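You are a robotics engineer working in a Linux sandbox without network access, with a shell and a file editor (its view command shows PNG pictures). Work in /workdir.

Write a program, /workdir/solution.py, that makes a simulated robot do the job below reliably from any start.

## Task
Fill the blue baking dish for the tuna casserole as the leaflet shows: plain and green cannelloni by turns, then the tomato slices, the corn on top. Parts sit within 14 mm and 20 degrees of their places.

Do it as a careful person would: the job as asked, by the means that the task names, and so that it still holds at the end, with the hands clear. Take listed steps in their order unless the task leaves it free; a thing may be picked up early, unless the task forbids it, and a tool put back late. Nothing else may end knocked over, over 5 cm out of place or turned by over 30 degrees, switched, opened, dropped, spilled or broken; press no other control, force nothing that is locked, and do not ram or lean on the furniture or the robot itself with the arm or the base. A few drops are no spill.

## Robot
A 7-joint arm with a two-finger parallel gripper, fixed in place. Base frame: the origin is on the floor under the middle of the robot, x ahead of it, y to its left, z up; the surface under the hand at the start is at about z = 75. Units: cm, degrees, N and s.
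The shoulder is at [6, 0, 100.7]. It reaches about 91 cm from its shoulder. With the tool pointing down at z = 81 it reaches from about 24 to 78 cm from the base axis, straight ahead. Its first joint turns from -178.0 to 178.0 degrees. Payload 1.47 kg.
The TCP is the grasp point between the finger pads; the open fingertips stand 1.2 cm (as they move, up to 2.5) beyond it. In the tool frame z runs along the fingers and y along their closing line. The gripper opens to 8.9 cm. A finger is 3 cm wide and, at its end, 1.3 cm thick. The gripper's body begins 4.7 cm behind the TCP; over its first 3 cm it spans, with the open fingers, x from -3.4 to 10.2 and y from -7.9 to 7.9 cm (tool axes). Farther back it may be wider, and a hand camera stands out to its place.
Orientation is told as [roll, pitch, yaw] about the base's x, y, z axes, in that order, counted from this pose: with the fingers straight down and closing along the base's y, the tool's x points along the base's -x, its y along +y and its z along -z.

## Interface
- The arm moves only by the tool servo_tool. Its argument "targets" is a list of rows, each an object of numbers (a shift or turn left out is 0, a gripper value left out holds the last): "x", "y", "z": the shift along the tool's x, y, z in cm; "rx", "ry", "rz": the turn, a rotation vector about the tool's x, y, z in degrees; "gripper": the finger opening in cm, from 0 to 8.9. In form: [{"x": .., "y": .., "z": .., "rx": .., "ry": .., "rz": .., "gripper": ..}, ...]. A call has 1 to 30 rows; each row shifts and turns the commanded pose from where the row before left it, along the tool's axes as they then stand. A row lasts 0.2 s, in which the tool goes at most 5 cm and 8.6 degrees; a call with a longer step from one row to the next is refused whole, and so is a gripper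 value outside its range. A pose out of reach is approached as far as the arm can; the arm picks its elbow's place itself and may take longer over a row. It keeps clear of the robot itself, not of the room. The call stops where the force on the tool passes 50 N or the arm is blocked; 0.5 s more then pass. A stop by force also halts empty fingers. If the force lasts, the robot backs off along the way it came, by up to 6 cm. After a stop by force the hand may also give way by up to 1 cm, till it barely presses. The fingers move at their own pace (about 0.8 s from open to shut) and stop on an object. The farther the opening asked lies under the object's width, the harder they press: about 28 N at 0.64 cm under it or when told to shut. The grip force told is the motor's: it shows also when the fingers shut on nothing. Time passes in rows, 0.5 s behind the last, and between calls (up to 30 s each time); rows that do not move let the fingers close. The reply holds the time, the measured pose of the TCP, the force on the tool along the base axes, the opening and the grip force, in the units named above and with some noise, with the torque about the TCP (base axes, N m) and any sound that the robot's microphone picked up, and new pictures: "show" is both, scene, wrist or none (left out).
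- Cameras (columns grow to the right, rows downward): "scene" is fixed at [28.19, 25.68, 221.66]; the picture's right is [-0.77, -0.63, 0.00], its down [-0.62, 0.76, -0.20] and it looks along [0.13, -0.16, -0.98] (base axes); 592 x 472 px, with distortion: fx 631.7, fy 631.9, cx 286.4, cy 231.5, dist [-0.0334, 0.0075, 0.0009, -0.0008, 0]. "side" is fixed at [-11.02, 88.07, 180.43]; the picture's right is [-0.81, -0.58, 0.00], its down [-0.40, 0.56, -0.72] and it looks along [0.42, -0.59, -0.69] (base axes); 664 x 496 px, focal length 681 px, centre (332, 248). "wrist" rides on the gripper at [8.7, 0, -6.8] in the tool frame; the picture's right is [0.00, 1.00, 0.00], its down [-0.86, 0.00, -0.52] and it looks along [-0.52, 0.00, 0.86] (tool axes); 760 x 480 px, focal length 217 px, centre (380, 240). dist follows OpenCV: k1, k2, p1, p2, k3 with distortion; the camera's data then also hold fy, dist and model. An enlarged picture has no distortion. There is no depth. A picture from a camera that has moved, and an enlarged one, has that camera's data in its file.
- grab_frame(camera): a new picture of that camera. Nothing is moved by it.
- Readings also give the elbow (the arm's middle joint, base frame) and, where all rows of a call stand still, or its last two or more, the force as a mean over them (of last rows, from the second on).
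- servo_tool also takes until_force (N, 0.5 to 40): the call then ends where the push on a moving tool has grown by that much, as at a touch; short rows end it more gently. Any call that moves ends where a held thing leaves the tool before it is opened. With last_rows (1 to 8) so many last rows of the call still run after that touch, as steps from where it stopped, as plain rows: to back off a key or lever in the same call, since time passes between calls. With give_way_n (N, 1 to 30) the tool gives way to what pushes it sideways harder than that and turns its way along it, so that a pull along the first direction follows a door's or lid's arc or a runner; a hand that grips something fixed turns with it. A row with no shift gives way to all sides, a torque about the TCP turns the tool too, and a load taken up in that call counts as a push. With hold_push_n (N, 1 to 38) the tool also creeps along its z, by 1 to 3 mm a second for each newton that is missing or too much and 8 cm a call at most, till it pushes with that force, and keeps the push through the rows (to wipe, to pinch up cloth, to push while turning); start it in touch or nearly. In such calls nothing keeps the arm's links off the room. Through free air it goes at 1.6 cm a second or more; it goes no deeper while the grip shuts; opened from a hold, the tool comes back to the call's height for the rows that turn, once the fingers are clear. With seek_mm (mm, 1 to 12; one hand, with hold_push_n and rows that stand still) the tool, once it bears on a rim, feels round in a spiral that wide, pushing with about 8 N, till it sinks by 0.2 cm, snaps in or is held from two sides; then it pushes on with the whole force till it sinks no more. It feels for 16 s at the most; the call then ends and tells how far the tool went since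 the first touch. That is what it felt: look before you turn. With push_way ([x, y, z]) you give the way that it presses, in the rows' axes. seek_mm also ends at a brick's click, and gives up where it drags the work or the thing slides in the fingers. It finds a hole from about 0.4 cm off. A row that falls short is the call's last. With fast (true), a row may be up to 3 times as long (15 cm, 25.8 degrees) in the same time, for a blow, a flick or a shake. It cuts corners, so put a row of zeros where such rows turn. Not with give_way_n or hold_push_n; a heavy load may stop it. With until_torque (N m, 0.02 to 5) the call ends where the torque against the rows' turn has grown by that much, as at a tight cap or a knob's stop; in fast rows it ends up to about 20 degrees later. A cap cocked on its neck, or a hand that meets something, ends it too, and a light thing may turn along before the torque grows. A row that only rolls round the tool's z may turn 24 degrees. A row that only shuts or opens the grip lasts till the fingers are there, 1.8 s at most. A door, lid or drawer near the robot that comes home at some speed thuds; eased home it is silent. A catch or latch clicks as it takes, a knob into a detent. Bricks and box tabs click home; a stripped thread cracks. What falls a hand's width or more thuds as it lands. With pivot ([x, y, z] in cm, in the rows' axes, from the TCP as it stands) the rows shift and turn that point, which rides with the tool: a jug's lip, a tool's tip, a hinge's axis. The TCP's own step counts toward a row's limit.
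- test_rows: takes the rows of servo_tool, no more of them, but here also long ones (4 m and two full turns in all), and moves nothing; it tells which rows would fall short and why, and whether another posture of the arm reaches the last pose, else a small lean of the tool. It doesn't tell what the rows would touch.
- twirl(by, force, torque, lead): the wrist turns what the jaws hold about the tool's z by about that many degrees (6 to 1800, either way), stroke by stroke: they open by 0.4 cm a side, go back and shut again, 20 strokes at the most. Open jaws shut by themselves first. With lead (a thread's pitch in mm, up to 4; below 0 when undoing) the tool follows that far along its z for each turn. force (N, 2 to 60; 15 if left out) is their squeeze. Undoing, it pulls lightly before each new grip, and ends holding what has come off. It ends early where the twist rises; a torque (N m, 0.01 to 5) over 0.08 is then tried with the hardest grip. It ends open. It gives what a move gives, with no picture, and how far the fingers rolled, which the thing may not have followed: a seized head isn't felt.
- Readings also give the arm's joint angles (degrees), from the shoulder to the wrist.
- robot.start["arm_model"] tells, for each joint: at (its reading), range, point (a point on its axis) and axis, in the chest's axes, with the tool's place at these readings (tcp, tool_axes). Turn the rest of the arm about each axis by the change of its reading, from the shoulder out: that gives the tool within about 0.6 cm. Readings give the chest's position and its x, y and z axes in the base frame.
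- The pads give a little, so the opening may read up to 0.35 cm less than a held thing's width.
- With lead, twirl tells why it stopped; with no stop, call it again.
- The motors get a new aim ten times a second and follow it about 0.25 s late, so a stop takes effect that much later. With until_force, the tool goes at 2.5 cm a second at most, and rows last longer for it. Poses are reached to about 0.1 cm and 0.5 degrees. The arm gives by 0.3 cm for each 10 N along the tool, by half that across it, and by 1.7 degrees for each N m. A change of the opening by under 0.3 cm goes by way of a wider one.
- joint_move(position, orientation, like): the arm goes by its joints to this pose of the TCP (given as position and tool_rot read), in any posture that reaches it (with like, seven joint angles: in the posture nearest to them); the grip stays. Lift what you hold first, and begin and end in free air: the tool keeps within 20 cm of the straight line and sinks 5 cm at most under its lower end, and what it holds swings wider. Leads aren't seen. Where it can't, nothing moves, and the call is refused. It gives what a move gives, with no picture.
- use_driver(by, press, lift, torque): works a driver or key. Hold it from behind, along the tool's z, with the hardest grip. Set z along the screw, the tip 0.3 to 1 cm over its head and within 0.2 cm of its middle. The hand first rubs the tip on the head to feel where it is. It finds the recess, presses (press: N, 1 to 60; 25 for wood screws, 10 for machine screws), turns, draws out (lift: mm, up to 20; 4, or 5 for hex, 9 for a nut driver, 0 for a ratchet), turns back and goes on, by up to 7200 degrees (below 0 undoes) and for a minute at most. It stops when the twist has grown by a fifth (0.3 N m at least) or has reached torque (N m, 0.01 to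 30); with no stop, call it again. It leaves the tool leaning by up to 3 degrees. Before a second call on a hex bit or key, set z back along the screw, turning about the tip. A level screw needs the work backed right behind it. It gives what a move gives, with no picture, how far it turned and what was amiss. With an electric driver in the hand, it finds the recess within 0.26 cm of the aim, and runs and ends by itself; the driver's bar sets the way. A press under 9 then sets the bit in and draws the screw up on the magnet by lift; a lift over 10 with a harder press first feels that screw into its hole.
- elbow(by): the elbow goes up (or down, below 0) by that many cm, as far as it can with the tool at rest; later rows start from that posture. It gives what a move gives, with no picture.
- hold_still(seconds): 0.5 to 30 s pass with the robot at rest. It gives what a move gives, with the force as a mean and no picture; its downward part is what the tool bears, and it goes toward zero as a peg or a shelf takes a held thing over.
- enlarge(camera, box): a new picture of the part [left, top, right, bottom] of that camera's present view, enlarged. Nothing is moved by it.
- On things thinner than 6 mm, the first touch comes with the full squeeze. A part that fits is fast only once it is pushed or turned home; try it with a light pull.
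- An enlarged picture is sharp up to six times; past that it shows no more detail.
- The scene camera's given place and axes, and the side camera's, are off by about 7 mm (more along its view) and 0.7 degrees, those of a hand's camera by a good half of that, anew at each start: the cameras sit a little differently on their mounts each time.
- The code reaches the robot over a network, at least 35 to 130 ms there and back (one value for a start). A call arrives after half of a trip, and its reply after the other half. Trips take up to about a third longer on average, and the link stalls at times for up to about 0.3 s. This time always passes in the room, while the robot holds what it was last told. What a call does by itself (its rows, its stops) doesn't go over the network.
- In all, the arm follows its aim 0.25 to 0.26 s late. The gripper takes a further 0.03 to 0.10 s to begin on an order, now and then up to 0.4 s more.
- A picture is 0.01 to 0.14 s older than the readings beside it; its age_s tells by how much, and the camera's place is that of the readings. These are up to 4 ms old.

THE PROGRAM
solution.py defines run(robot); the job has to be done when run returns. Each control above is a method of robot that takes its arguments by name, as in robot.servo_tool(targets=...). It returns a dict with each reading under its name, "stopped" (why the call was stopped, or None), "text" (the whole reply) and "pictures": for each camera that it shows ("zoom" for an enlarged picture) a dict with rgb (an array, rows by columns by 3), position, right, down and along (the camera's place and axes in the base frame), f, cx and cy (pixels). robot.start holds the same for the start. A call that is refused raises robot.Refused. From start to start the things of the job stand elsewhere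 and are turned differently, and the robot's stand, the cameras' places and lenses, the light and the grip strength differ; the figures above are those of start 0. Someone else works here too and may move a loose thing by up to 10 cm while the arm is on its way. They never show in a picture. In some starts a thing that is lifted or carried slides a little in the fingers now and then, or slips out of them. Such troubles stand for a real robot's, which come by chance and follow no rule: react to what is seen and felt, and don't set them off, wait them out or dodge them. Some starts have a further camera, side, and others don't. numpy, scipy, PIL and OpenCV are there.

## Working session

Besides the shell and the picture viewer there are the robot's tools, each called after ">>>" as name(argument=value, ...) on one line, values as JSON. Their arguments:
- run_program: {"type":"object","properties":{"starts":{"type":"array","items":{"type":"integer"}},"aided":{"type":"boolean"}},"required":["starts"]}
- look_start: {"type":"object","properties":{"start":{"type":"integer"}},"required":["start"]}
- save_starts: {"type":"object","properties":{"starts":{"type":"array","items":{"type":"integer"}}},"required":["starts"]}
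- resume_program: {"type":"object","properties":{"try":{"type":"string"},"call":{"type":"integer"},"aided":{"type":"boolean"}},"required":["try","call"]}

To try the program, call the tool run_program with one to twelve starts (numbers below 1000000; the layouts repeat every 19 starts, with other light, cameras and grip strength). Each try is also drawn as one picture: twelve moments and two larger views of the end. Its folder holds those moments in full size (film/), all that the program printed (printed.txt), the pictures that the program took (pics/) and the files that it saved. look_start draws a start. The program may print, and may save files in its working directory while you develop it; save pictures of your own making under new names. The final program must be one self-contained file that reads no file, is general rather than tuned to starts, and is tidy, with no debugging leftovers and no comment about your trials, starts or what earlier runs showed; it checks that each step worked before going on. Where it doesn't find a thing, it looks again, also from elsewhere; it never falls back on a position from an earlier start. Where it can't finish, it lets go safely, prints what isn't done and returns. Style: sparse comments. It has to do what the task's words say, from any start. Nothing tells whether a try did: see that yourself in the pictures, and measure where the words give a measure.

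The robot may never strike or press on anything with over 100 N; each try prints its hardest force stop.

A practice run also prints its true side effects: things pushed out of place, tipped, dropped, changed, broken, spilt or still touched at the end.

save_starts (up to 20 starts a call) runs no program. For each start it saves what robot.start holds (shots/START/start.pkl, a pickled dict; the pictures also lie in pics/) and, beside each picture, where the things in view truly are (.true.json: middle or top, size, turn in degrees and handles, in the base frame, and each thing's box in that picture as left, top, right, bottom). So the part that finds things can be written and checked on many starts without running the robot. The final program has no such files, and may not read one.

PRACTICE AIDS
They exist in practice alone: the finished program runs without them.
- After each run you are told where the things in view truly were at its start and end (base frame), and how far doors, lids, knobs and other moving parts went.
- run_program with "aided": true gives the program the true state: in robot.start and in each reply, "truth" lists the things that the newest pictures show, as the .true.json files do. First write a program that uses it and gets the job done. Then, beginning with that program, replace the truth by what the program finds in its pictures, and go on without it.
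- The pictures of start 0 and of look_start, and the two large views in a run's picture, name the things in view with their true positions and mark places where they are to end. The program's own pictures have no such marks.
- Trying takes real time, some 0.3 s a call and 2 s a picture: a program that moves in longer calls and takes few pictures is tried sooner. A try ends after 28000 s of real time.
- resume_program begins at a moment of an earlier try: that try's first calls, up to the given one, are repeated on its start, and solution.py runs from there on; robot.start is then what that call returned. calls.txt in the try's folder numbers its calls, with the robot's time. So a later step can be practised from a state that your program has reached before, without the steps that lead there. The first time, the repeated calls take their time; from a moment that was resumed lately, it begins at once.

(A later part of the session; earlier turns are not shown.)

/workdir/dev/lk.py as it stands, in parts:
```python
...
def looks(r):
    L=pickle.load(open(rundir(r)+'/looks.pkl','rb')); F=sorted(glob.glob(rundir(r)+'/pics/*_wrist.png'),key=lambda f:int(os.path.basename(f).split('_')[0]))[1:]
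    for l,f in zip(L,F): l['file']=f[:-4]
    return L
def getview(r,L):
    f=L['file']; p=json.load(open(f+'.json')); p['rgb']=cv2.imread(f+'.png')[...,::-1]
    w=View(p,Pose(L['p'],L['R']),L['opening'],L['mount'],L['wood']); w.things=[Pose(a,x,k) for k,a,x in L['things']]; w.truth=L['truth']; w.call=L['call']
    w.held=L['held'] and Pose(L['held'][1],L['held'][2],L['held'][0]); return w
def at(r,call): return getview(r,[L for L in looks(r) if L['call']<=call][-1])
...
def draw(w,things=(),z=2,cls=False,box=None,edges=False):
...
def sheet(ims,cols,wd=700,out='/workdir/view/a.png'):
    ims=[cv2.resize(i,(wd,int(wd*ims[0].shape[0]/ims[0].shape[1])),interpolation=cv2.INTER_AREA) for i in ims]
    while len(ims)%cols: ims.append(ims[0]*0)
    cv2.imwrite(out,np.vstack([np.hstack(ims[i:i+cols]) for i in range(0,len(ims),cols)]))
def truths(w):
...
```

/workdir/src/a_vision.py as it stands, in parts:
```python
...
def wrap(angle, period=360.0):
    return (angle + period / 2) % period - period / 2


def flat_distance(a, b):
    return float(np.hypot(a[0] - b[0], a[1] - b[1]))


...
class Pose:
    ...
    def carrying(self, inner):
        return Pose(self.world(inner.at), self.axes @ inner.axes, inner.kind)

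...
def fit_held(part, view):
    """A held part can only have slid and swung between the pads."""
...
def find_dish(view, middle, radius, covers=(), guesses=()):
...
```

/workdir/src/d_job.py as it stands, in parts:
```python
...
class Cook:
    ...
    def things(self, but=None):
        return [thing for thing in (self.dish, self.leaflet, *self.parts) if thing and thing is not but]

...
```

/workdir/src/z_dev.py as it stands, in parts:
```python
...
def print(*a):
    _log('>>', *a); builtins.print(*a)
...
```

View /workdir/view/a.png

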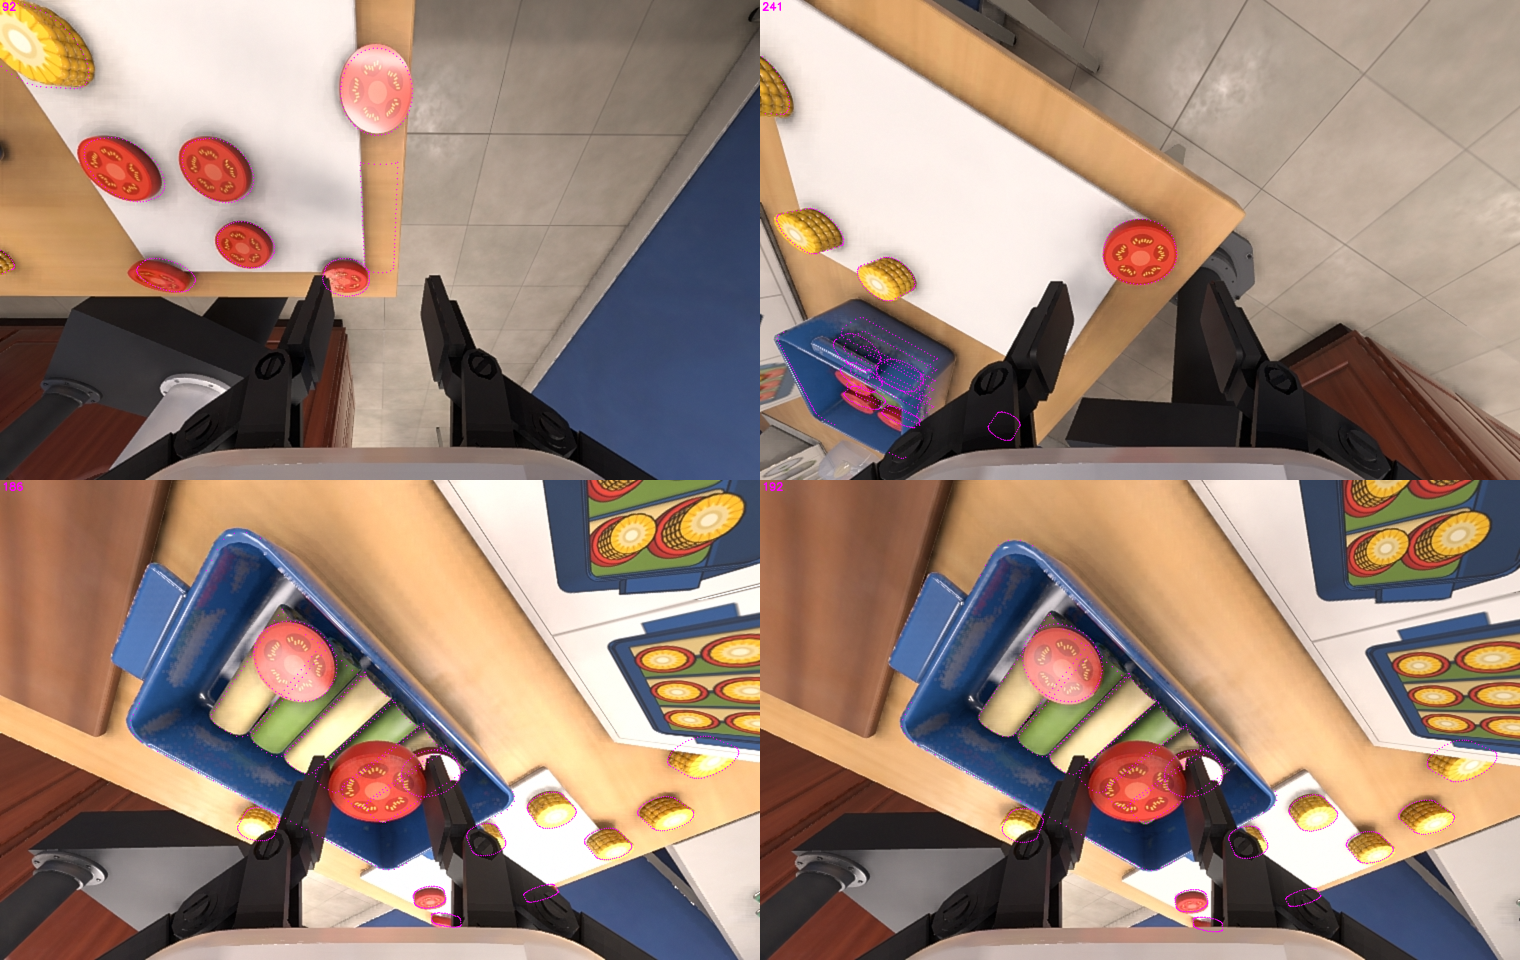

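```bash
cd /workdir/dev && cat > st.py <<'E'
import re,glob,sys,numpy as np
np.set_printoptions(precision=2,suppress=True,linewidth=200)
pat=sys.argv[1]; P={};D=[];H=[]
vec=lambda s:[float(x) for x in s.split()]
for f in sorted(glob.glob(f'/workdir/runs/{pat}*/log.txt')):
    for l in open(f):
        m=re.search(r'held change \[(.*?)\] (\d+) share (\S+)',l)
        if m and (np.linalg.norm(vec(m[1]))>.45 or int(m[2])>4 or float(m[3])<.7) and len(sys.argv)>2: print(f.split('/')[-2],re.sub(' +',' ',l.strip()))
        m=re.search(r'PICK (\w+) .*err \[(.*?)\]',l)
        if m: P.setdefault(m[1],[]).append(vec(m[2]))
        m=re.search(r'over: dish \[(.*?)\]',l)
        if m: D.append(vec(m[1]))
        m=re.search(r'\| held \[(.*?)\]',l)
        if m: H.append(vec(m[1]))
        m=re.search(r'inspect dish \[(.*?)\]',l)
        if m: P.setdefault('insp',[]).append(vec(m[1]))
        m=re.search(r'feel .* off \[(.*?)\]',l)
        if m: P.setdefault('feel',[]).append(vec(m[1]))
for k,v in [*P.items(),('dish',D),('held',H)]:
    v=np.array(v)
    if len(v): print(k,len(v),'mean',v.mean(0),'sd',v.std(0),'max',abs(v).max(0))
E
python st.py 009 v; python - <<'E'
from lk import *
E={}
for r in sorted(glob.glob('/workdir/runs/009*')):
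    if '46' in r: continue
    for L in looks(r)[7:]:
        if L['held'] or abs(L['p'][2]-89.5)>.3 or not L['truth']: continue
        w=getview(r,L); T=[t for t in truths(w) if t.kind=='dish']
        if not T or flat_distance(T[0].at,w.tool.at)>5: continue
        d=find_dish(w,w.things[0].at,28,[w.things[1]],[w.things[0]])
        E.setdefault(r[-2:],[]).append([*((d.at-T[0].at)@w.tool.axes)[:2],wrap(d.yaw-T[0].yaw,180)])
for k,v in E.items(): print(k,len(v),np.mean(v,0),np.std(v,0))
E
```

```text
009_start38 213 #120 held change [-0.45 0.07 0.24] 5 share 0.95
009_start38 553 #333 held change [-0.09 0.03 0.08] 6 share 1.00
009_start41 224 #124 held change [ 0.42 -0.1 -0.35] 2 share 0.82
009_start46 227 #121 held change [-2.11 -0.03 0.18] 32 share 0.11
009_start46 235 #125 held change [-0.47 -0.05 0.83] 7 share 0.17
009_start46 248 #129 held change [1.5 0.06 0.02] 18 share 0.42
009_start48 57 #30 held change [-0.51 -0.01 -0.66] 11 share 0.64
009_start51 202 #118 held change [ 0.31 -0.03 -0.53] 3 share 0.79
009_start53 70 #32 held change [ 0.57 -0.12 -0.53] 3 share 0.68
009_start53 269 #139 held change [-0.38 0.08 0.27] 0 share 0.94
009_start53 289 #147 held change [ 0.66 -0.1 -0.65] 4 share 0.76
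009_start53 297 #149 held change [-0.61 0.11 0.67] 4 share 0.94
009_start53 306 #151 held change [ 0.71 -0.12 -0.68] 4 share 0.82
009_start53 314 #153 held change [-0.63 0.11 0.74] 4 share 0.94
009_start53 324 #155 held change [ 0.46 -0.11 -0.43] 3 share 0.78
009_start53 334 #157 held change [-0.47 0.09 0.47] 3 share 0.94
plain 25 mean [ 0.08  0.01 -0.07] sd [0.13 0.09 0.08] max [0.31 0.17 0.19]
feel 287 mean [ 0.02 -0.  ] sd [0.12 0.09] max [0.48 0.31]
green 36 mean [ 0.03 -0.    0.04] sd [0.11 0.08 0.11] max [0.25 0.16 0.45]
tomato 31 mean [-0.02 -0.02  0.08] sd [0.11 0.08 0.06] max [0.25 0.2  0.18]
corn 24 mean [ 0.05 -0.01 -0.02] sd [0.11 0.1  0.07] max [0.21 0.15 0.18]
dish 154 mean [0.11 0.01 0.  ] sd [0.13 0.11 0.02] max [0.37 0.32 0.08]
held 138 mean [0.09 0.02 0.02] sd [0.23 0.12 0.19] max [1.77 1.06 1.13]
38 21 [0.18 0.11 0.34] [0.04 0.03 0.08]
40 14 [0.18 0.05 0.98] [0.02 0.03 0.06]
41 21 [0.03 0.01 0.27] [0.06 0.14 0.11]
47 22 [-0.07 -0.02 -0.11] [0.01 0.02 0.02]
48 24 [ 0.24 -0.12  0.08] [0.02 0.04 0.04]
51 24 [ 0.06 -0.17 -0.13] [0.03 0.03 0.05]
53 23 [ 0.06  0.07 -0.  ] [0.07 0.11 0.04]
```

```bash
cd /workdir/dev && python - <<'E'
from lk import *
ims=[]
for r,c in (('41',124),('48',30),('51',118),('53',32),('53',147),('38',120)):
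    w=at('009_start'+r,c); p,s=fit_held(w.tool.carrying(w.held),w)
    ims.append(draw(w,[p],3,box=(280,170,480,400),edges=True))
sheet(ims,6,290)
E
```

```text
(no output)
```

View /workdir/view/a.png

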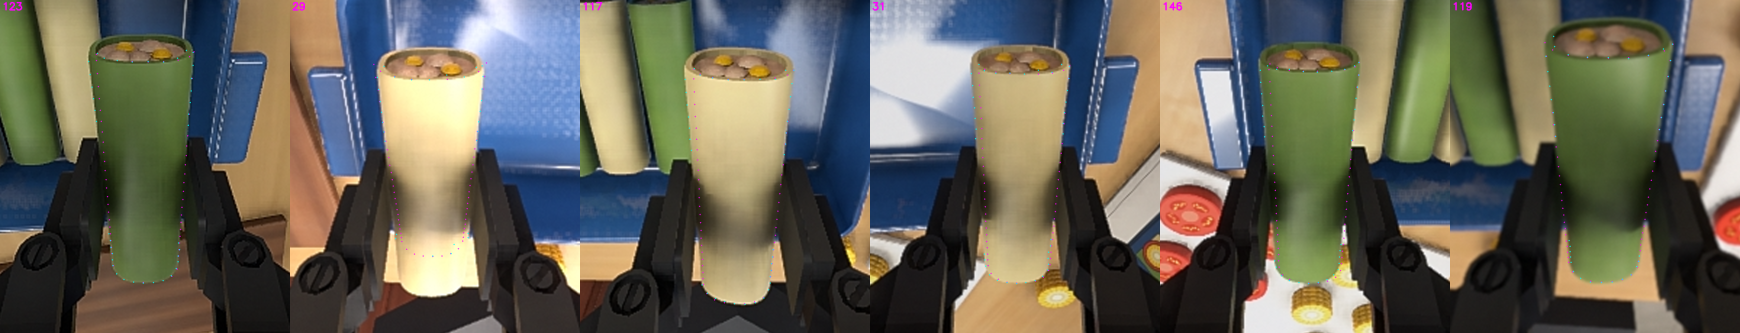

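```bash
cd /workdir/dev && python - <<'E'
from lk import *
ims=[]
for c in (6,30,37,92):
    w=at('009_start48',c); print(w.wood); ims+=[draw(w,[],1),draw(w,[],1,True)]
sheet(ims,4,470)
w=at('009_start48',92); print(w.rgb[200,380],w.rgb[285,200],w.rgb[150,40])
w=at('009_start48',30); print([w.rgb[y,378] for y in range(230,370,20)])
E
```

```text
(0.2635781764984131, 0.36932802200317383, 224.562744140625)
(0.2517092227935791, 0.3628060817718506, 249.97801208496094)
(0.266021728515625, 0.3508272171020508, 200.235107421875)
(0.2851729393005371, 0.4006962776184082, 193.3240509033203)
[204. 154. 108.] [172. 122.  82.] [157. 113.  72.]
[array([255., 255., 197.], dtype=float32), array([254., 251., 185.], dtype=float32), array([253., 220., 164.], dtype=float32), array([221., 194., 146.], dtype=float32), array([188., 167., 132.], dtype=float32), array([217., 192., 158.], dtype=float32), array([255., 255., 201.], dtype=float32)]
```

View /workdir/view/a.png

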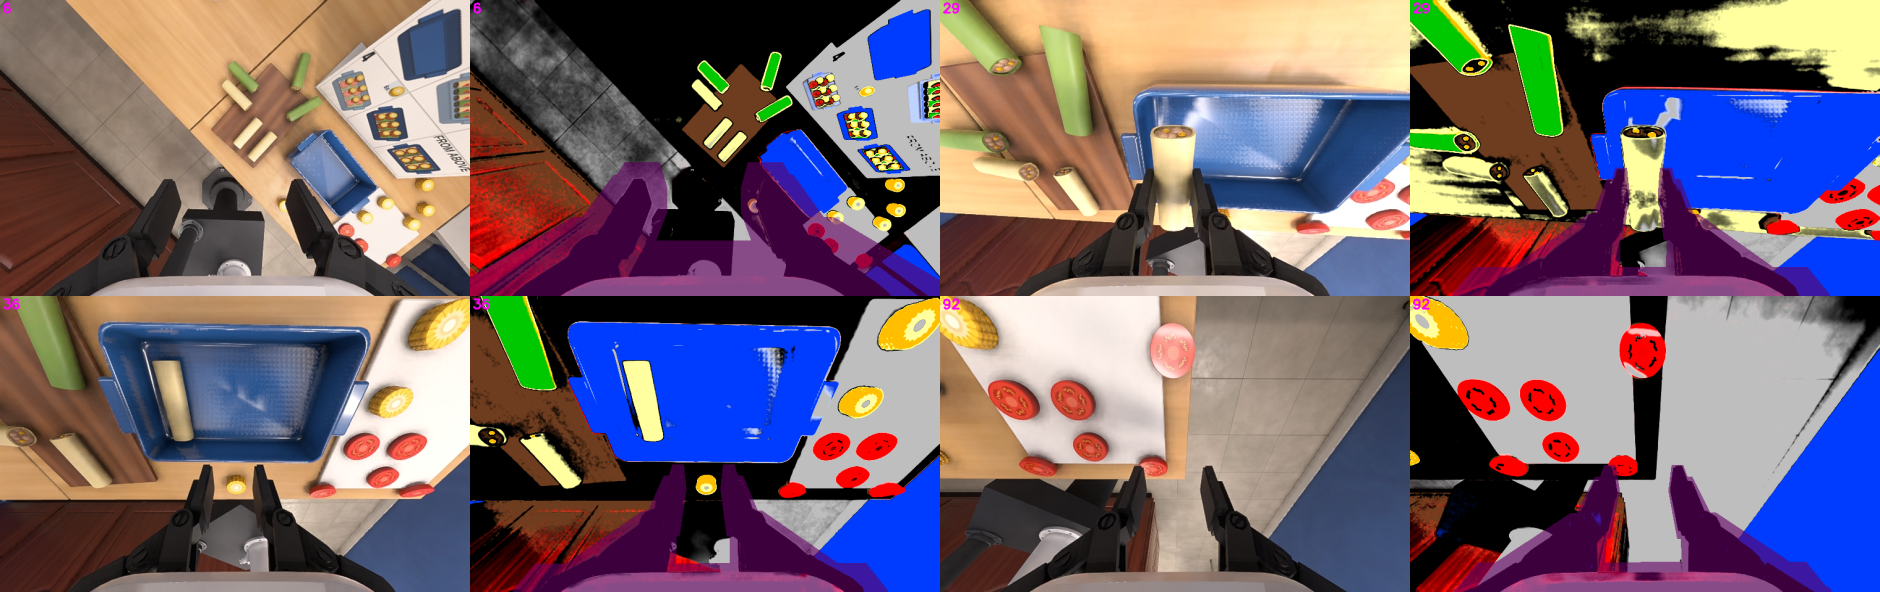

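```bash
cd /workdir; ls; wc -l src/*; cat src/a_vision.py
```

```text
build.sh
dev
pics
runs
shots
solution.py
src
start0
view
  513 src/a_vision.py
  179 src/b_motion.py
  139 src/c_plans.py
  412 src/d_job.py
   77 src/z_dev.py
 1320 total
"""Fill the baking dish as the leaflet shows: cannelloni by turns, tomato slices, corn.

Everything is found with the wrist camera, by fitting the outlines of the known shapes.
Units are cm and degrees, in the robot's base frame unless a name says otherwise.
"""
import functools
import itertools
from dataclasses import dataclass, replace

import cv2
import numpy as np
from scipy.optimize import least_squares
from scipy.spatial.transform import Rotation

UP = np.array([0.0, 0.0, 1.0])
SHOULDER = np.array([6.0, 0.0, 100.7])
TABLE = 75.0
BOARDS = {"white": 0.8, "brown": 1.0}
DISH_FLOOR, DISH_RIM, DISH_WALL = 0.6, 6.2, 0.6
DISH_OUTER = np.array([12.05, 7.35])
SIZE = {"plain": np.array([10.5, 3.06, 2.32]), "green": np.array([10.5, 3.06, 2.2]),
        "tomato": np.array([5.12, 5.12, 0.96]), "corn": np.array([4.05, 4.05, 1.8])}
TUBES = ("plain", "green")
LEAFLET_WIDTH, LEAFLET_HEIGHT, LEAFLET_LEAN, LEAFLET_DEPTH = 42.0, 30.0, 30.0, 20.0
# Middle (across, up) and slant of each dish drawn on the leaflet.
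LEAFLET_DRAWINGS = [(-13.7, 18.9, -13), (-0.3, 18.9, -13), (13.2, 18.9, -13),
                    (-13.7, 5.8, -13), (-0.2, 7.0, -13), (13.3, 6.4, 0)]

FINGERS_DOWN = np.diag([1.0, -1.0, -1.0])
REPORTED_ZERO = np.diag([-1.0, 1.0, -1.0])
CARRY_HEIGHT = TABLE + DISH_RIM + 3.3
SURVEY_HEIGHT = 110.0
RELEASE_GAP = 0.45


# ---------------------------------------------------------------- geometry

def turn(vector):
    return Rotation.from_rotvec(vector, degrees=True).as_matrix()


def heading(angle):
    return np.array([np.cos(np.radians(angle)), np.sin(np.radians(angle)), 0.0])


def bearing(vector):
    return np.degrees(np.arctan2(vector[1], vector[0]))


def azimuth(point):
    return bearing(point - SHOULDER)


def wrap(angle, period=360.0):
    return (angle + period / 2) % period - period / 2


def flat_distance(a, b):
    return float(np.hypot(a[0] - b[0], a[1] - b[1]))


def at_height(points, z):
    return np.asarray(points) * (1, 1, 0) + UP * z


def ramp(x, low, high):
    return np.clip((x - low) / (high - low), 0.0, 1.0)


def box_distance(points, half, rounding=0.0):
    """Signed distance to a rounded box about the origin, in any number of dimensions."""
    q = np.abs(points) - np.asarray(half) + rounding
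    return np.linalg.norm(np.maximum(q, 0), axis=-1) + np.minimum(q.max(axis=-1), 0) - rounding


@dataclass(eq=False)
class Pose:
    """A place and its axes (columns). Things lie with z up and x along their length."""
    at: np.ndarray
    axes: np.ndarray
    kind: str = ""

    def world(self, points):
        return np.asarray(points) @ self.axes.T + self.at

    def local(self, points):
        return (np.asarray(points) - self.at) @ self.axes

    def moved(self, change):
        """Shifted along its own axes and, with three more numbers, turned about them."""
        axes = self.axes @ turn(change[3:]) if len(change) > 3 else self.axes
        return Pose(self.world(change[:3]), axes, self.kind)

    def carrying(self, inner):
        return Pose(self.world(inner.at), self.axes @ inner.axes, inner.kind)

    def relative(self, other):
        return Pose(self.local(other.at), self.axes.T @ other.axes, other.kind)

    @property
    def yaw(self):
        return bearing(self.axes[:, 0])

    @property
    def tilt(self):
        return np.degrees(np.arccos(min(1.0, abs(self.axes[2, 2]))))


def lying(at, yaw=0.0, kind=""):
    return Pose(np.array(at, float), turn(UP * yaw), kind)


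def rings(kind):
    """Closed curves whose convex hull is the thing's shape."""
    t = np.linspace(0, 2 * np.pi, 48, endpoint=False) + np.pi / 48
    c, s = np.cos(t), np.sin(t)
    if kind == "dish":
        def ring(inset, z):
            corner = 1.5 - inset
            return np.c_[np.sign(c) * (DISH_OUTER[0] - 1.5) + corner * c,
                         np.sign(s) * (DISH_OUTER[1] - 1.5) + corner * s, np.full_like(t, z)]
        return [ring(0.0, DISH_RIM - 0.25), ring(0.15, DISH_RIM), ring(0.5, 0.3)]
    x, y, z = SIZE[kind] / 2
    if kind in TUBES:
        c, s = np.sign(c) * np.abs(c) ** 0.8, np.sign(s) * np.abs(s) ** 0.8
        return [np.c_[np.full_like(t, end), y * c, z * s] for end in (-x, x)]
    return [np.c_[x * c, y * s, np.full_like(t, level)] for level in (0.1 - z, z - 0.1)]


RINGS = {kind: rings(kind) for kind in ("dish", *SIZE)}


# ---------------------------------------------------------------- the hand's shape

def tip_reach(opening):
    """How far the fingertips stand beyond the TCP; the fingers swing on 5.5 cm links."""
    return np.sqrt(5.5 ** 2 - (opening / 2 - 0.9) ** 2) - 3.0


def hand_blocks(opening):
    """Convex pieces of the hand in the tool frame, each as a list of corners."""
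    tip, pad = tip_reach(opening), opening / 2
    blocks = []
    for side in (-1, 1):
        for width, profile in ((1.5, [(0, 0), (0.75, 0), (0.75, 4), (0, 4)]),
                               (1.0, [(0.7, 0.8), (1.35, 0.8), (1.6, 4.5), (0.2, 4.5)]),
                               (1.6, [(0.2, 4.2), (1.6, 4.2), (4.6, 7.2), (-0.3, 7.2)])):
            blocks.append(np.array([(x, side * (pad + out), tip - back)
                                    for x in (-width, width) for out, back in profile]))
    blocks.append(np.array(list(itertools.product((-3.5, 3.5), (-5.2, 5.2), (-4.7, -7.5)))))
    return blocks


# ---------------------------------------------------------------- pictures

class View:
    """A wrist picture with its colour maps; `mount` corrects the camera's given pose."""

    def __init__(self, picture, tool, opening, mount, wood=None):
        self.rgb = picture["rgb"].astype(np.float32)
        self.focal = picture["f"]
        self.centre = np.array([picture["cx"], picture["cy"]]) - 0.5
        self.given = Pose(np.array(picture["position"], float),
                          np.array([picture[k] for k in ("right", "down", "along")], float).T)
        self.tool, self.opening = tool, opening
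        self.sort_colours(wood)
        self.remount(mount)

    def sort_colours(self, wood):
        smooth = cv2.GaussianBlur(self.rgb, (0, 0), 0.7)
        logs = np.log(smooth + 4)
        a, b, light = logs[..., 0] - logs[..., 1], logs[..., 1] - logs[..., 2], smooth.max(axis=2)
        # The table top serves as the colour reference.
        guess, reach = ((0.25, 0.42), (0.13, 0.2)) if wood is None else (wood, (0.06, 0.1))
        wooden = (abs(a - guess[0]) < reach[0]) & (abs(b - guess[1]) < reach[1]) & (light > 90)
        if wooden.sum() > 8000:
            wood = tuple(float(np.median(c[wooden])) for c in (a, b, light))
        self.wood = wood
        wood = wood or (0.24, 0.37, 180.0)
        a, b, light = a - wood[0] + 0.24, b - wood[1] + 0.37, light / wood[2]
        lit = ramp(light, 0.15, 0.25)
        yellowish = ramp(b - 2.1 * a, -0.06, 0.02) * ramp(a + 0.1 * b, -0.01, 0.04) * lit
        self.maps = {
            "plain": yellowish * ramp(b, 0.13, 0.2) * ramp(b, 0.72, 0.6),
            "corn": yellowish * ramp(b, 0.45, 0.62),
            "green": ramp(a, -0.03, -0.09) * ramp(b, 0.1, 0.22) * lit,
            "tomato": (ramp(a, 0.06, 0.14) * ramp(light, 0.3, 0.45)
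                       * ramp(b - a * (0.33 + 0.3 * ramp(a, 0.55, 0.75)), 0.06, -0.02)),
            "dish": ramp(a + b, -0.1, -0.3) * ramp(b, 0.0, -0.08),
            "white": ramp(np.hypot(a, b), 0.2, 0.13) * ramp(light, 0.5, 0.65),
            "brown": (ramp(a, 0.22, 0.28) * ramp(a, 0.7, 0.6) * ramp(b - a, 0.02, -0.04)
                      * ramp(b - 0.3 * a, -0.02, 0.04) * ramp(light, 1.0, 0.9)),
        }

    def remount(self, mount):
        self.camera = self.given.carrying(Pose(mount[:3], turn(mount[3:])))
        self.hand = np.zeros(self.rgb.shape[:2], np.float32)
        for block in hand_blocks(self.opening):
            self.paint(self.hand, self.tool.world(block))
        self.calibrated = bool(mount.any())
        margin = 5 if self.calibrated else 41
        self.hand = cv2.dilate(self.hand, np.ones((margin, margin), np.uint8))

    def paint(self, mask, points):
        """Fill the picture of the points' convex hull, cut off just in front of the camera."""
        depth = self.camera.local(points)[:, 2] - 1.0
        ahead, behind = depth > 0, depth <= 0
        if not ahead.any():
            return
        share = depth[ahead, None] / (depth[ahead, None] - depth[behind])
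        cuts = points[ahead, None] + share[..., None] * (points[behind] - points[ahead, None])
        pixels = self.project(np.vstack([points[ahead], cuts.reshape(-1, 3)]))
        hull = cv2.convexHull(pixels.astype(np.float32))
        cv2.fillConvexPoly(mask, np.round(hull).astype(np.int32), 1.0)

    def project(self, points, camera=None):
        q = (camera or self.camera).local(points)
        return self.centre + self.focal * q[..., :2] / np.maximum(q[..., 2:], 0.01)

    def scale(self, points):
        """Pixels per cm at these points."""
        return self.focal / np.maximum(self.camera.local(points)[..., 2], 1.0)

    def hidden(self, covers=()):
        """Mask of what the hand and these things cover; a "rim" covers all outside the dish."""
        mask = self.hand.copy()
        for cover in covers:
            patch = np.zeros_like(mask)
            self.paint(patch, cover.world(corners(cover.kind)))
            mask = np.maximum(mask, 1 - patch if cover.kind == "rim" else patch)
        return mask

    def in_sight(self, thing, hidden):
        """The share of the thing's outline that nothing covers."""
        pixels = self.project(thing.world(corners(thing.kind)))
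        return 1.0 - float(sample(hidden, pixels, 1.0).mean())


def corners(kind):
    if kind == "rim":
        return RINGS["dish"][1] * (*(1 - 0.5 / DISH_OUTER), 1)
    if kind != "leaflet":
        return np.vstack(RINGS[kind])
    sheet = leaflet_points(np.array(list(itertools.product((-1, 1), (0, 1))))
                           * (LEAFLET_WIDTH / 2, LEAFLET_HEIGHT))
    return np.vstack([sheet, sheet * (1, 1, 0)])


def sample(image, pixels, outside=0.0):
    grid = np.clip(pixels, -9, 9999).astype(np.float32)
    flat = grid.reshape(-1, 2)
    rows = np.resize(flat, (-(-len(flat) // 1024), 1024, 2))
    values = cv2.remap(image, rows, None, cv2.INTER_LINEAR,
                       borderMode=cv2.BORDER_CONSTANT, borderValue=outside)
    return values.reshape(-1, *image.shape[2:])[:len(flat)].reshape(grid.shape[:-1] + image.shape[2:])


def plan_grid(middle, radius, z, cell):
    steps = np.arange(-radius, radius + cell / 2, cell)
    x, y = np.meshgrid(middle[0] + steps, middle[1] + steps)
    return np.dstack([x, y, np.full_like(x, z)])


# ---------------------------------------------------------------- outline fitting

def outline(view, thing):
    """Points (in the thing's frame) on the border of its colour, with outward pixel normals."""
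    curves = RINGS[thing.kind]
    if thing.kind in TUBES:
        # The filling shows at the ends, so only the arcs that face the camera count.
        ring = curves[0]
        edge = np.roll(ring, -1, 0) - np.roll(ring, 1, 0)
        facing = np.einsum("ij,ij->i", np.cross(edge, (1, 0, 0)),
                           thing.local(view.camera.at) - ring) > 0
        first = np.argmax(facing & ~np.roll(facing, 1))
        arc = (first + np.arange(max(facing.sum(), 2))) % len(ring)
        loop = np.vstack([curves[0][arc], curves[1][arc[::-1]]])
    else:
        cloud = np.vstack(curves)
        pixels = view.project(thing.world(cloud)).astype(np.float32)
        loop = cloud[cv2.convexHull(pixels, returnPoints=False)[:, 0]]
    loop = np.vstack([loop, loop[:1]])
    length = np.r_[0, np.cumsum(np.linalg.norm(np.diff(loop, axis=0), axis=1))]
    stations = np.linspace(0, length[-1], 160 if thing.kind == "dish" else 64, endpoint=False)

    def along(shift):
        return np.column_stack([np.interp((stations + shift) % length[-1], length, c) for c in loop.T])

    points = along(0.0)
    pixels = view.project(thing.world(points))
    tangent = view.project(thing.world(along(0.1))) - view.project(thing.world(along(-0.1)))
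    normals = tangent[:, ::-1] * (1, -1) / (np.linalg.norm(tangent, axis=1, keepdims=True) + 1e-9)
    normals *= np.sign(np.sum(normals * (pixels - pixels.mean(axis=0))))
    keep = view.camera.local(thing.world(points))[:, 2] > 2.0
    if thing.kind == "dish":
        keep &= (points[:, 2] > DISH_RIM - 0.5) & (abs(points[:, 1]) > 4.2)
    return points[keep], pixels[keep], normals[keep]


def find_edges(view, thing, hidden, reach):
    """Search across the outline, `reach` cm each way, for the end of the thing's colour."""
    points, pixels, normals = outline(view, thing)
    clear = sample(hidden, pixels[:, None] + normals[:, None] * np.array([[-3], [0], [3]]), 1.0)
    clear = clear.max(axis=1) < 0.5 if len(points) else np.zeros(0, bool)
    points, pixels, normals = points[clear], pixels[clear], normals[clear]
    if len(points) < 3:
        return points[:0], pixels[:0], normals[:0], 0
    span = np.clip(reach * view.scale(thing.world(points)), 2.0, 40.0)
    offsets = np.arange(-2 * int(span.max()) - 8, 2 * int(span.max()) + 9) / 2
    probes = pixels[:, None] + normals[:, None] * offsets[:, None]
    colour, rgb = sample(view.maps[thing.kind], probes), sample(view.rgb, probes)
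    step = cv2.filter2D(colour, -1, np.array([[1.0] * 6 + [0] + [-1.0] * 6]) / 6)
    step[cv2.dilate(sample(hidden, probes, 1.0), np.ones((1, 7), np.uint8)) > 0.5] = 0
    distance = abs(offsets) / span[:, None]
    best = np.argmax(step * (distance <= 1) * (1 - 0.3 * distance), axis=1)
    rows = np.arange(len(points))
    found = (step[rows, best] > 0.35) & (distance[rows, best] <= 1)
    # The steepest change of the raw colours nearby places the edge within a pixel.
    slope = np.sum(np.gradient(rgb, axis=1) ** 2, axis=2) ** 2
    slope *= abs(offsets - offsets[best, None]) <= 1.5
    shift = (slope @ offsets) / (slope.sum(axis=1) + 1e-6)
    edges = pixels + normals * shift[:, None]
    return points[found], edges[found], normals[found], len(points)


def misfit(view, thing, edges, camera=None):
    points, pixels, normals, _ = edges
    return np.sum((view.project(thing.world(points), camera) - pixels) * normals, axis=1)


def fit(thing, views, freedom, covers=(), reaches=(1.2, 0.6, 0.3, 0.25)):
    """Fit a thing to its edges; `freedom` is the spread allowed along and about its axes.

    Returns the pose and the share of the visible outline that bears it out.
    """
    freedom = np.array(freedom, float)
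    masks = [view.hidden(covers) for view in views]
    change = np.zeros(6)
    for reach in reaches:
        pose = thing.moved(change * freedom)
        edges = [find_edges(view, pose, mask, reach) for view, mask in zip(views, masks)]
        if sum(len(e[0]) for e in edges) < 12:
            return thing, 0.0

        def errors(c):
            moved = thing.moved(c * freedom)
            return np.concatenate([misfit(v, moved, e) for v, e in zip(views, edges)])

        spread = max(0.8, 0.35 * reach * float(np.mean([v.scale(pose.at) for v in views])))
        error = errors(change)
        slopes = np.column_stack([(errors(change + d) - error) * 100 for d in np.eye(6) / 100])
        step = np.zeros(6)
        for _ in range(6):
            weighted = slopes.T * (0.3 / spread ** 2 / (1 + ((error + slopes @ step) / spread) ** 2) ** 2)
            step = -np.linalg.solve(weighted @ slopes + np.eye(6), weighted @ error + change)
        change += step
    pose = thing.moved(change * freedom)
    shares = [np.sum(abs(misfit(v, pose, e)) < max(1.2, 0.12 * v.scale(pose.at))) / max(e[3], 24)
              for v, e in zip(views, edges)]
    return pose, float(min(shares))


def fit_part(part, views, covers=(), **options):
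    swing = (3, 8, 20) if part.kind in TUBES else (10, 10, 0)
    return fit(part, views, (2, 2, 1, *swing), covers, **options)


def fit_held(part, view):
    """A held part can only have slid and swung between the pads."""
    def attempt(slide, swing):
        guess = part.moved(np.array([slide, 0, 0, 0, swing, 0]))
        return fit(guess, [view], (2, 0.1, 1, 1, 15, 1))

    best = attempt(0, 0)
    if best[1] < 0.7:
        others = [attempt(slide, swing) for slide in (-1.5, 0, 1.5) for swing in (-25, 0, 25)]
        best = max([best, *others], key=lambda result: result[1])
    return best


def fit_dish(dish, views, covers=(), reaches=(1.5, 0.8, 0.4, 0.25)):
    lift = 0.0 if views[0].calibrated else 1.0
    return fit(dish, views, (3, 3, lift, 0, 0, 15), covers, reaches)


def calibrate(dish, views, mount):
    """Find how the camera sits on its mount, from views of the dish from several sides."""
    spread = np.array([0.5, 0.5, 0.5, 0.5, 0.5, 0.5, 5, 5, 20])
    values = np.r_[mount, 0, 0, 0]

    def placed(v):
        return dish.moved(np.array([v[6], v[7], 0, 0, 0, v[8]]))

    for reach in (2.0, 1.2, 0.6, 0.3, 0.25):
        edges = [find_edges(view, placed(values), view.hand, reach) for view in views]

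        def errors(v):
            offset = Pose(v[:3], turn(v[3:6]))
            return np.concatenate([misfit(view, placed(v), e, view.given.carrying(offset))
                                   for view, e in zip(views, edges)])

        values = least_squares(lambda v: np.r_[errors(v) * 0.3, v / spread], values,
                               loss="soft_l1", f_scale=reach, x_scale=spread).x
        for view in views:
            view.remount(values[:6])
    share = np.sum(abs(errors(values)) < 1.5) / max(sum(e[3] for e in edges), 100)
    return values[:6], placed(values), float(share)


# ---------------------------------------------------------------- finding things

def stencil(kind, yaw, cell):
    """Kernel that answers 1 to a patch of this outline standing alone."""
    radius = 17.0 if kind == "dish" else SIZE[kind][0] / 2 + 2.5
    points = plan_grid((0, 0), round(radius / cell) * cell, 0.0, cell) @ turn(UP * yaw)
    if kind == "dish":
        distance = box_distance(points[..., :2], DISH_OUTER, 1.5)
        inner, outer = (distance < -0.3) & (distance > -2.5), (distance > 1.2) & (distance < 3.2)
    else:
        half = SIZE[kind][:2] / 2
        distance = box_distance(points[..., :2], half, 0.3 if kind in TUBES else half[0])
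        inner = (distance < -0.1) & (distance > (-9 if kind in TUBES else -0.7))
        outer = (distance > 0.7) & (distance < 1.6)
    return (inner / inner.sum() - outer / outer.sum()).astype(np.float32)


def spot(view, kind, middle, radius, z, hidden, least, limit=12):
    """Rough poses of things of one kind, from a plan of the picture at height z."""
    cell = 0.6 if kind == "dish" else 0.3
    grid = plan_grid(middle, radius, z, cell)
    pixels = view.project(grid)
    plan = sample(view.maps[kind], pixels) * (1 - sample(hidden, pixels, 1.0))
    plan[view.scale(grid) < 2.5] = 0
    yaws = np.arange(0, 180, 10) if kind in ("dish", *TUBES) else np.zeros(1)
    answers = np.array([cv2.filter2D(plan, -1, stencil(kind, yaw, cell)) for yaw in yaws])
    score = answers.max(axis=0)
    found = []
    while len(found) < limit and score.max() > least:
        peak = np.unravel_index(np.argmax(score), score.shape)
        thing = lying(grid[peak], yaws[np.argmax(answers[:, peak[0], peak[1]])], kind)
        found.append(thing)
        half = DISH_OUTER if kind == "dish" else SIZE[kind][:2] / 2
        score[box_distance(thing.local(grid)[..., :2], half) < 0.6] = 0
    return found


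def find_dish(view, middle, radius, covers=(), guesses=()):
    best, support = None, 0.55
    for guess in [*guesses, *spot(view, "dish", middle, radius, TABLE + 4.5, view.hidden(covers), 0.35, 4)]:
        dish, share = fit_dish(replace(guess, at=at_height(guess.at, TABLE)), [view], covers)
        if share > support:
            best, support = replace(dish, at=at_height(dish.at, TABLE)), share
    return best


def find_parts(view, kind, middle, radius, base, covers=()):
    """Parts of one kind that lie on something at about the height `base`."""
    height, hidden = SIZE[kind][2], view.hidden(covers)
    found = []
    for guess in spot(view, kind, middle, radius, base + 0.7 * height, hidden, 0.35):
        part, share = fit_part(guess.moved(UP * -0.2 * height), [view], covers)
        if share > 0.55 and TABLE - 1.0 < part.at[2] < base + 5.0 and view.in_sight(part, hidden) > 0.75:
            found.append((share, part))
    found.sort(key=lambda entry: -entry[0])
    parts = []
    for _, part in found:
        if all(flat_distance(part.at, other.at) > 1.5 for other in parts):
            parts.append(part)
    return parts


def leaflet_points(marks):
    """Places on the sheet (across, up) in the leaflet's frame, whose y points to its back."""
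    lean = np.radians(LEAFLET_LEAN)
    return np.c_[marks[:, 0], marks[:, 1] * np.sin(lean), marks[:, 1] * np.cos(lean)]


def leaflet_marks():
    frame = np.array([(x, y) for x in (-3, 0, 3) for y in (-2.7, 2.7)] + [(-4.9, 0), (4.9, 0)])
    blue = np.vstack([frame @ turn(UP * slant)[:2, :2].T + (x, y) for x, y, slant in LEAFLET_DRAWINGS])
    paper = np.array([(x, y) for x in (-20.3, -6.7, 6.7, 20.3) for y in np.arange(1.0, 24, 3)]
                     + [(x, 0.7) for x in np.arange(-18.0, 19, 3)])
    beside = np.array([(x, -0.9, 0.0) for x in np.arange(-20.0, 21, 4)])
    edges = leaflet_points(np.array([(x, y) for x in (-22.0, 22.0) for y in (1.0, 4, 8, 12, 16)]))
    return [("dish", leaflet_points(blue), 0.5), ("white", leaflet_points(paper), 0.5),
            ("white", np.vstack([beside, edges]), -0.4)]


def find_leaflet(views, dish):
    """Search round the dish for the sheet whose margins and drawings fit the pictures."""
    def score(places, yaw, blur):
        total = np.zeros(len(places))
        for colour, marks, weight in leaflet_marks():
            points = places[:, None] + marks @ turn(UP * yaw).T
            seen, sums = 8.0, 0.0
            for view, maps in zip(views, blurred[blur]):
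                pixels = view.project(points)
                visible = 1 - sample(view.hand, pixels, 1.0)
                seen = seen + visible.sum(axis=1)
                sums = sums + (sample(maps[colour], pixels) * visible).sum(axis=1)
            total += weight * sums / seen
        return total

    blurred = {blur: [{c: cv2.GaussianBlur(view.maps[c], (0, 0), blur) for c in ("dish", "white")}
                      for view in views] for blur in (4.0, 1.5)}
    middle, yaw = dish.at, azimuth(dish.at) - 90
    for radius, cell, swing, notch, blur in ((40, 2.0, 70, 7, 4.0), (3, 0.5, 6, 1.5, 1.5)):
        places = plan_grid(middle, radius, TABLE + 0.2, cell).reshape(-1, 3)
        yaws = yaw + np.arange(-swing, swing + 0.1, notch)
        scores = np.array([score(places, y, blur) for y in yaws])
        i, j = np.unravel_index(np.argmax(scores), scores.shape)
        middle, yaw = places[j], yaws[i]
    return lying(middle, yaw, "leaflet"), float(scores.max())
```

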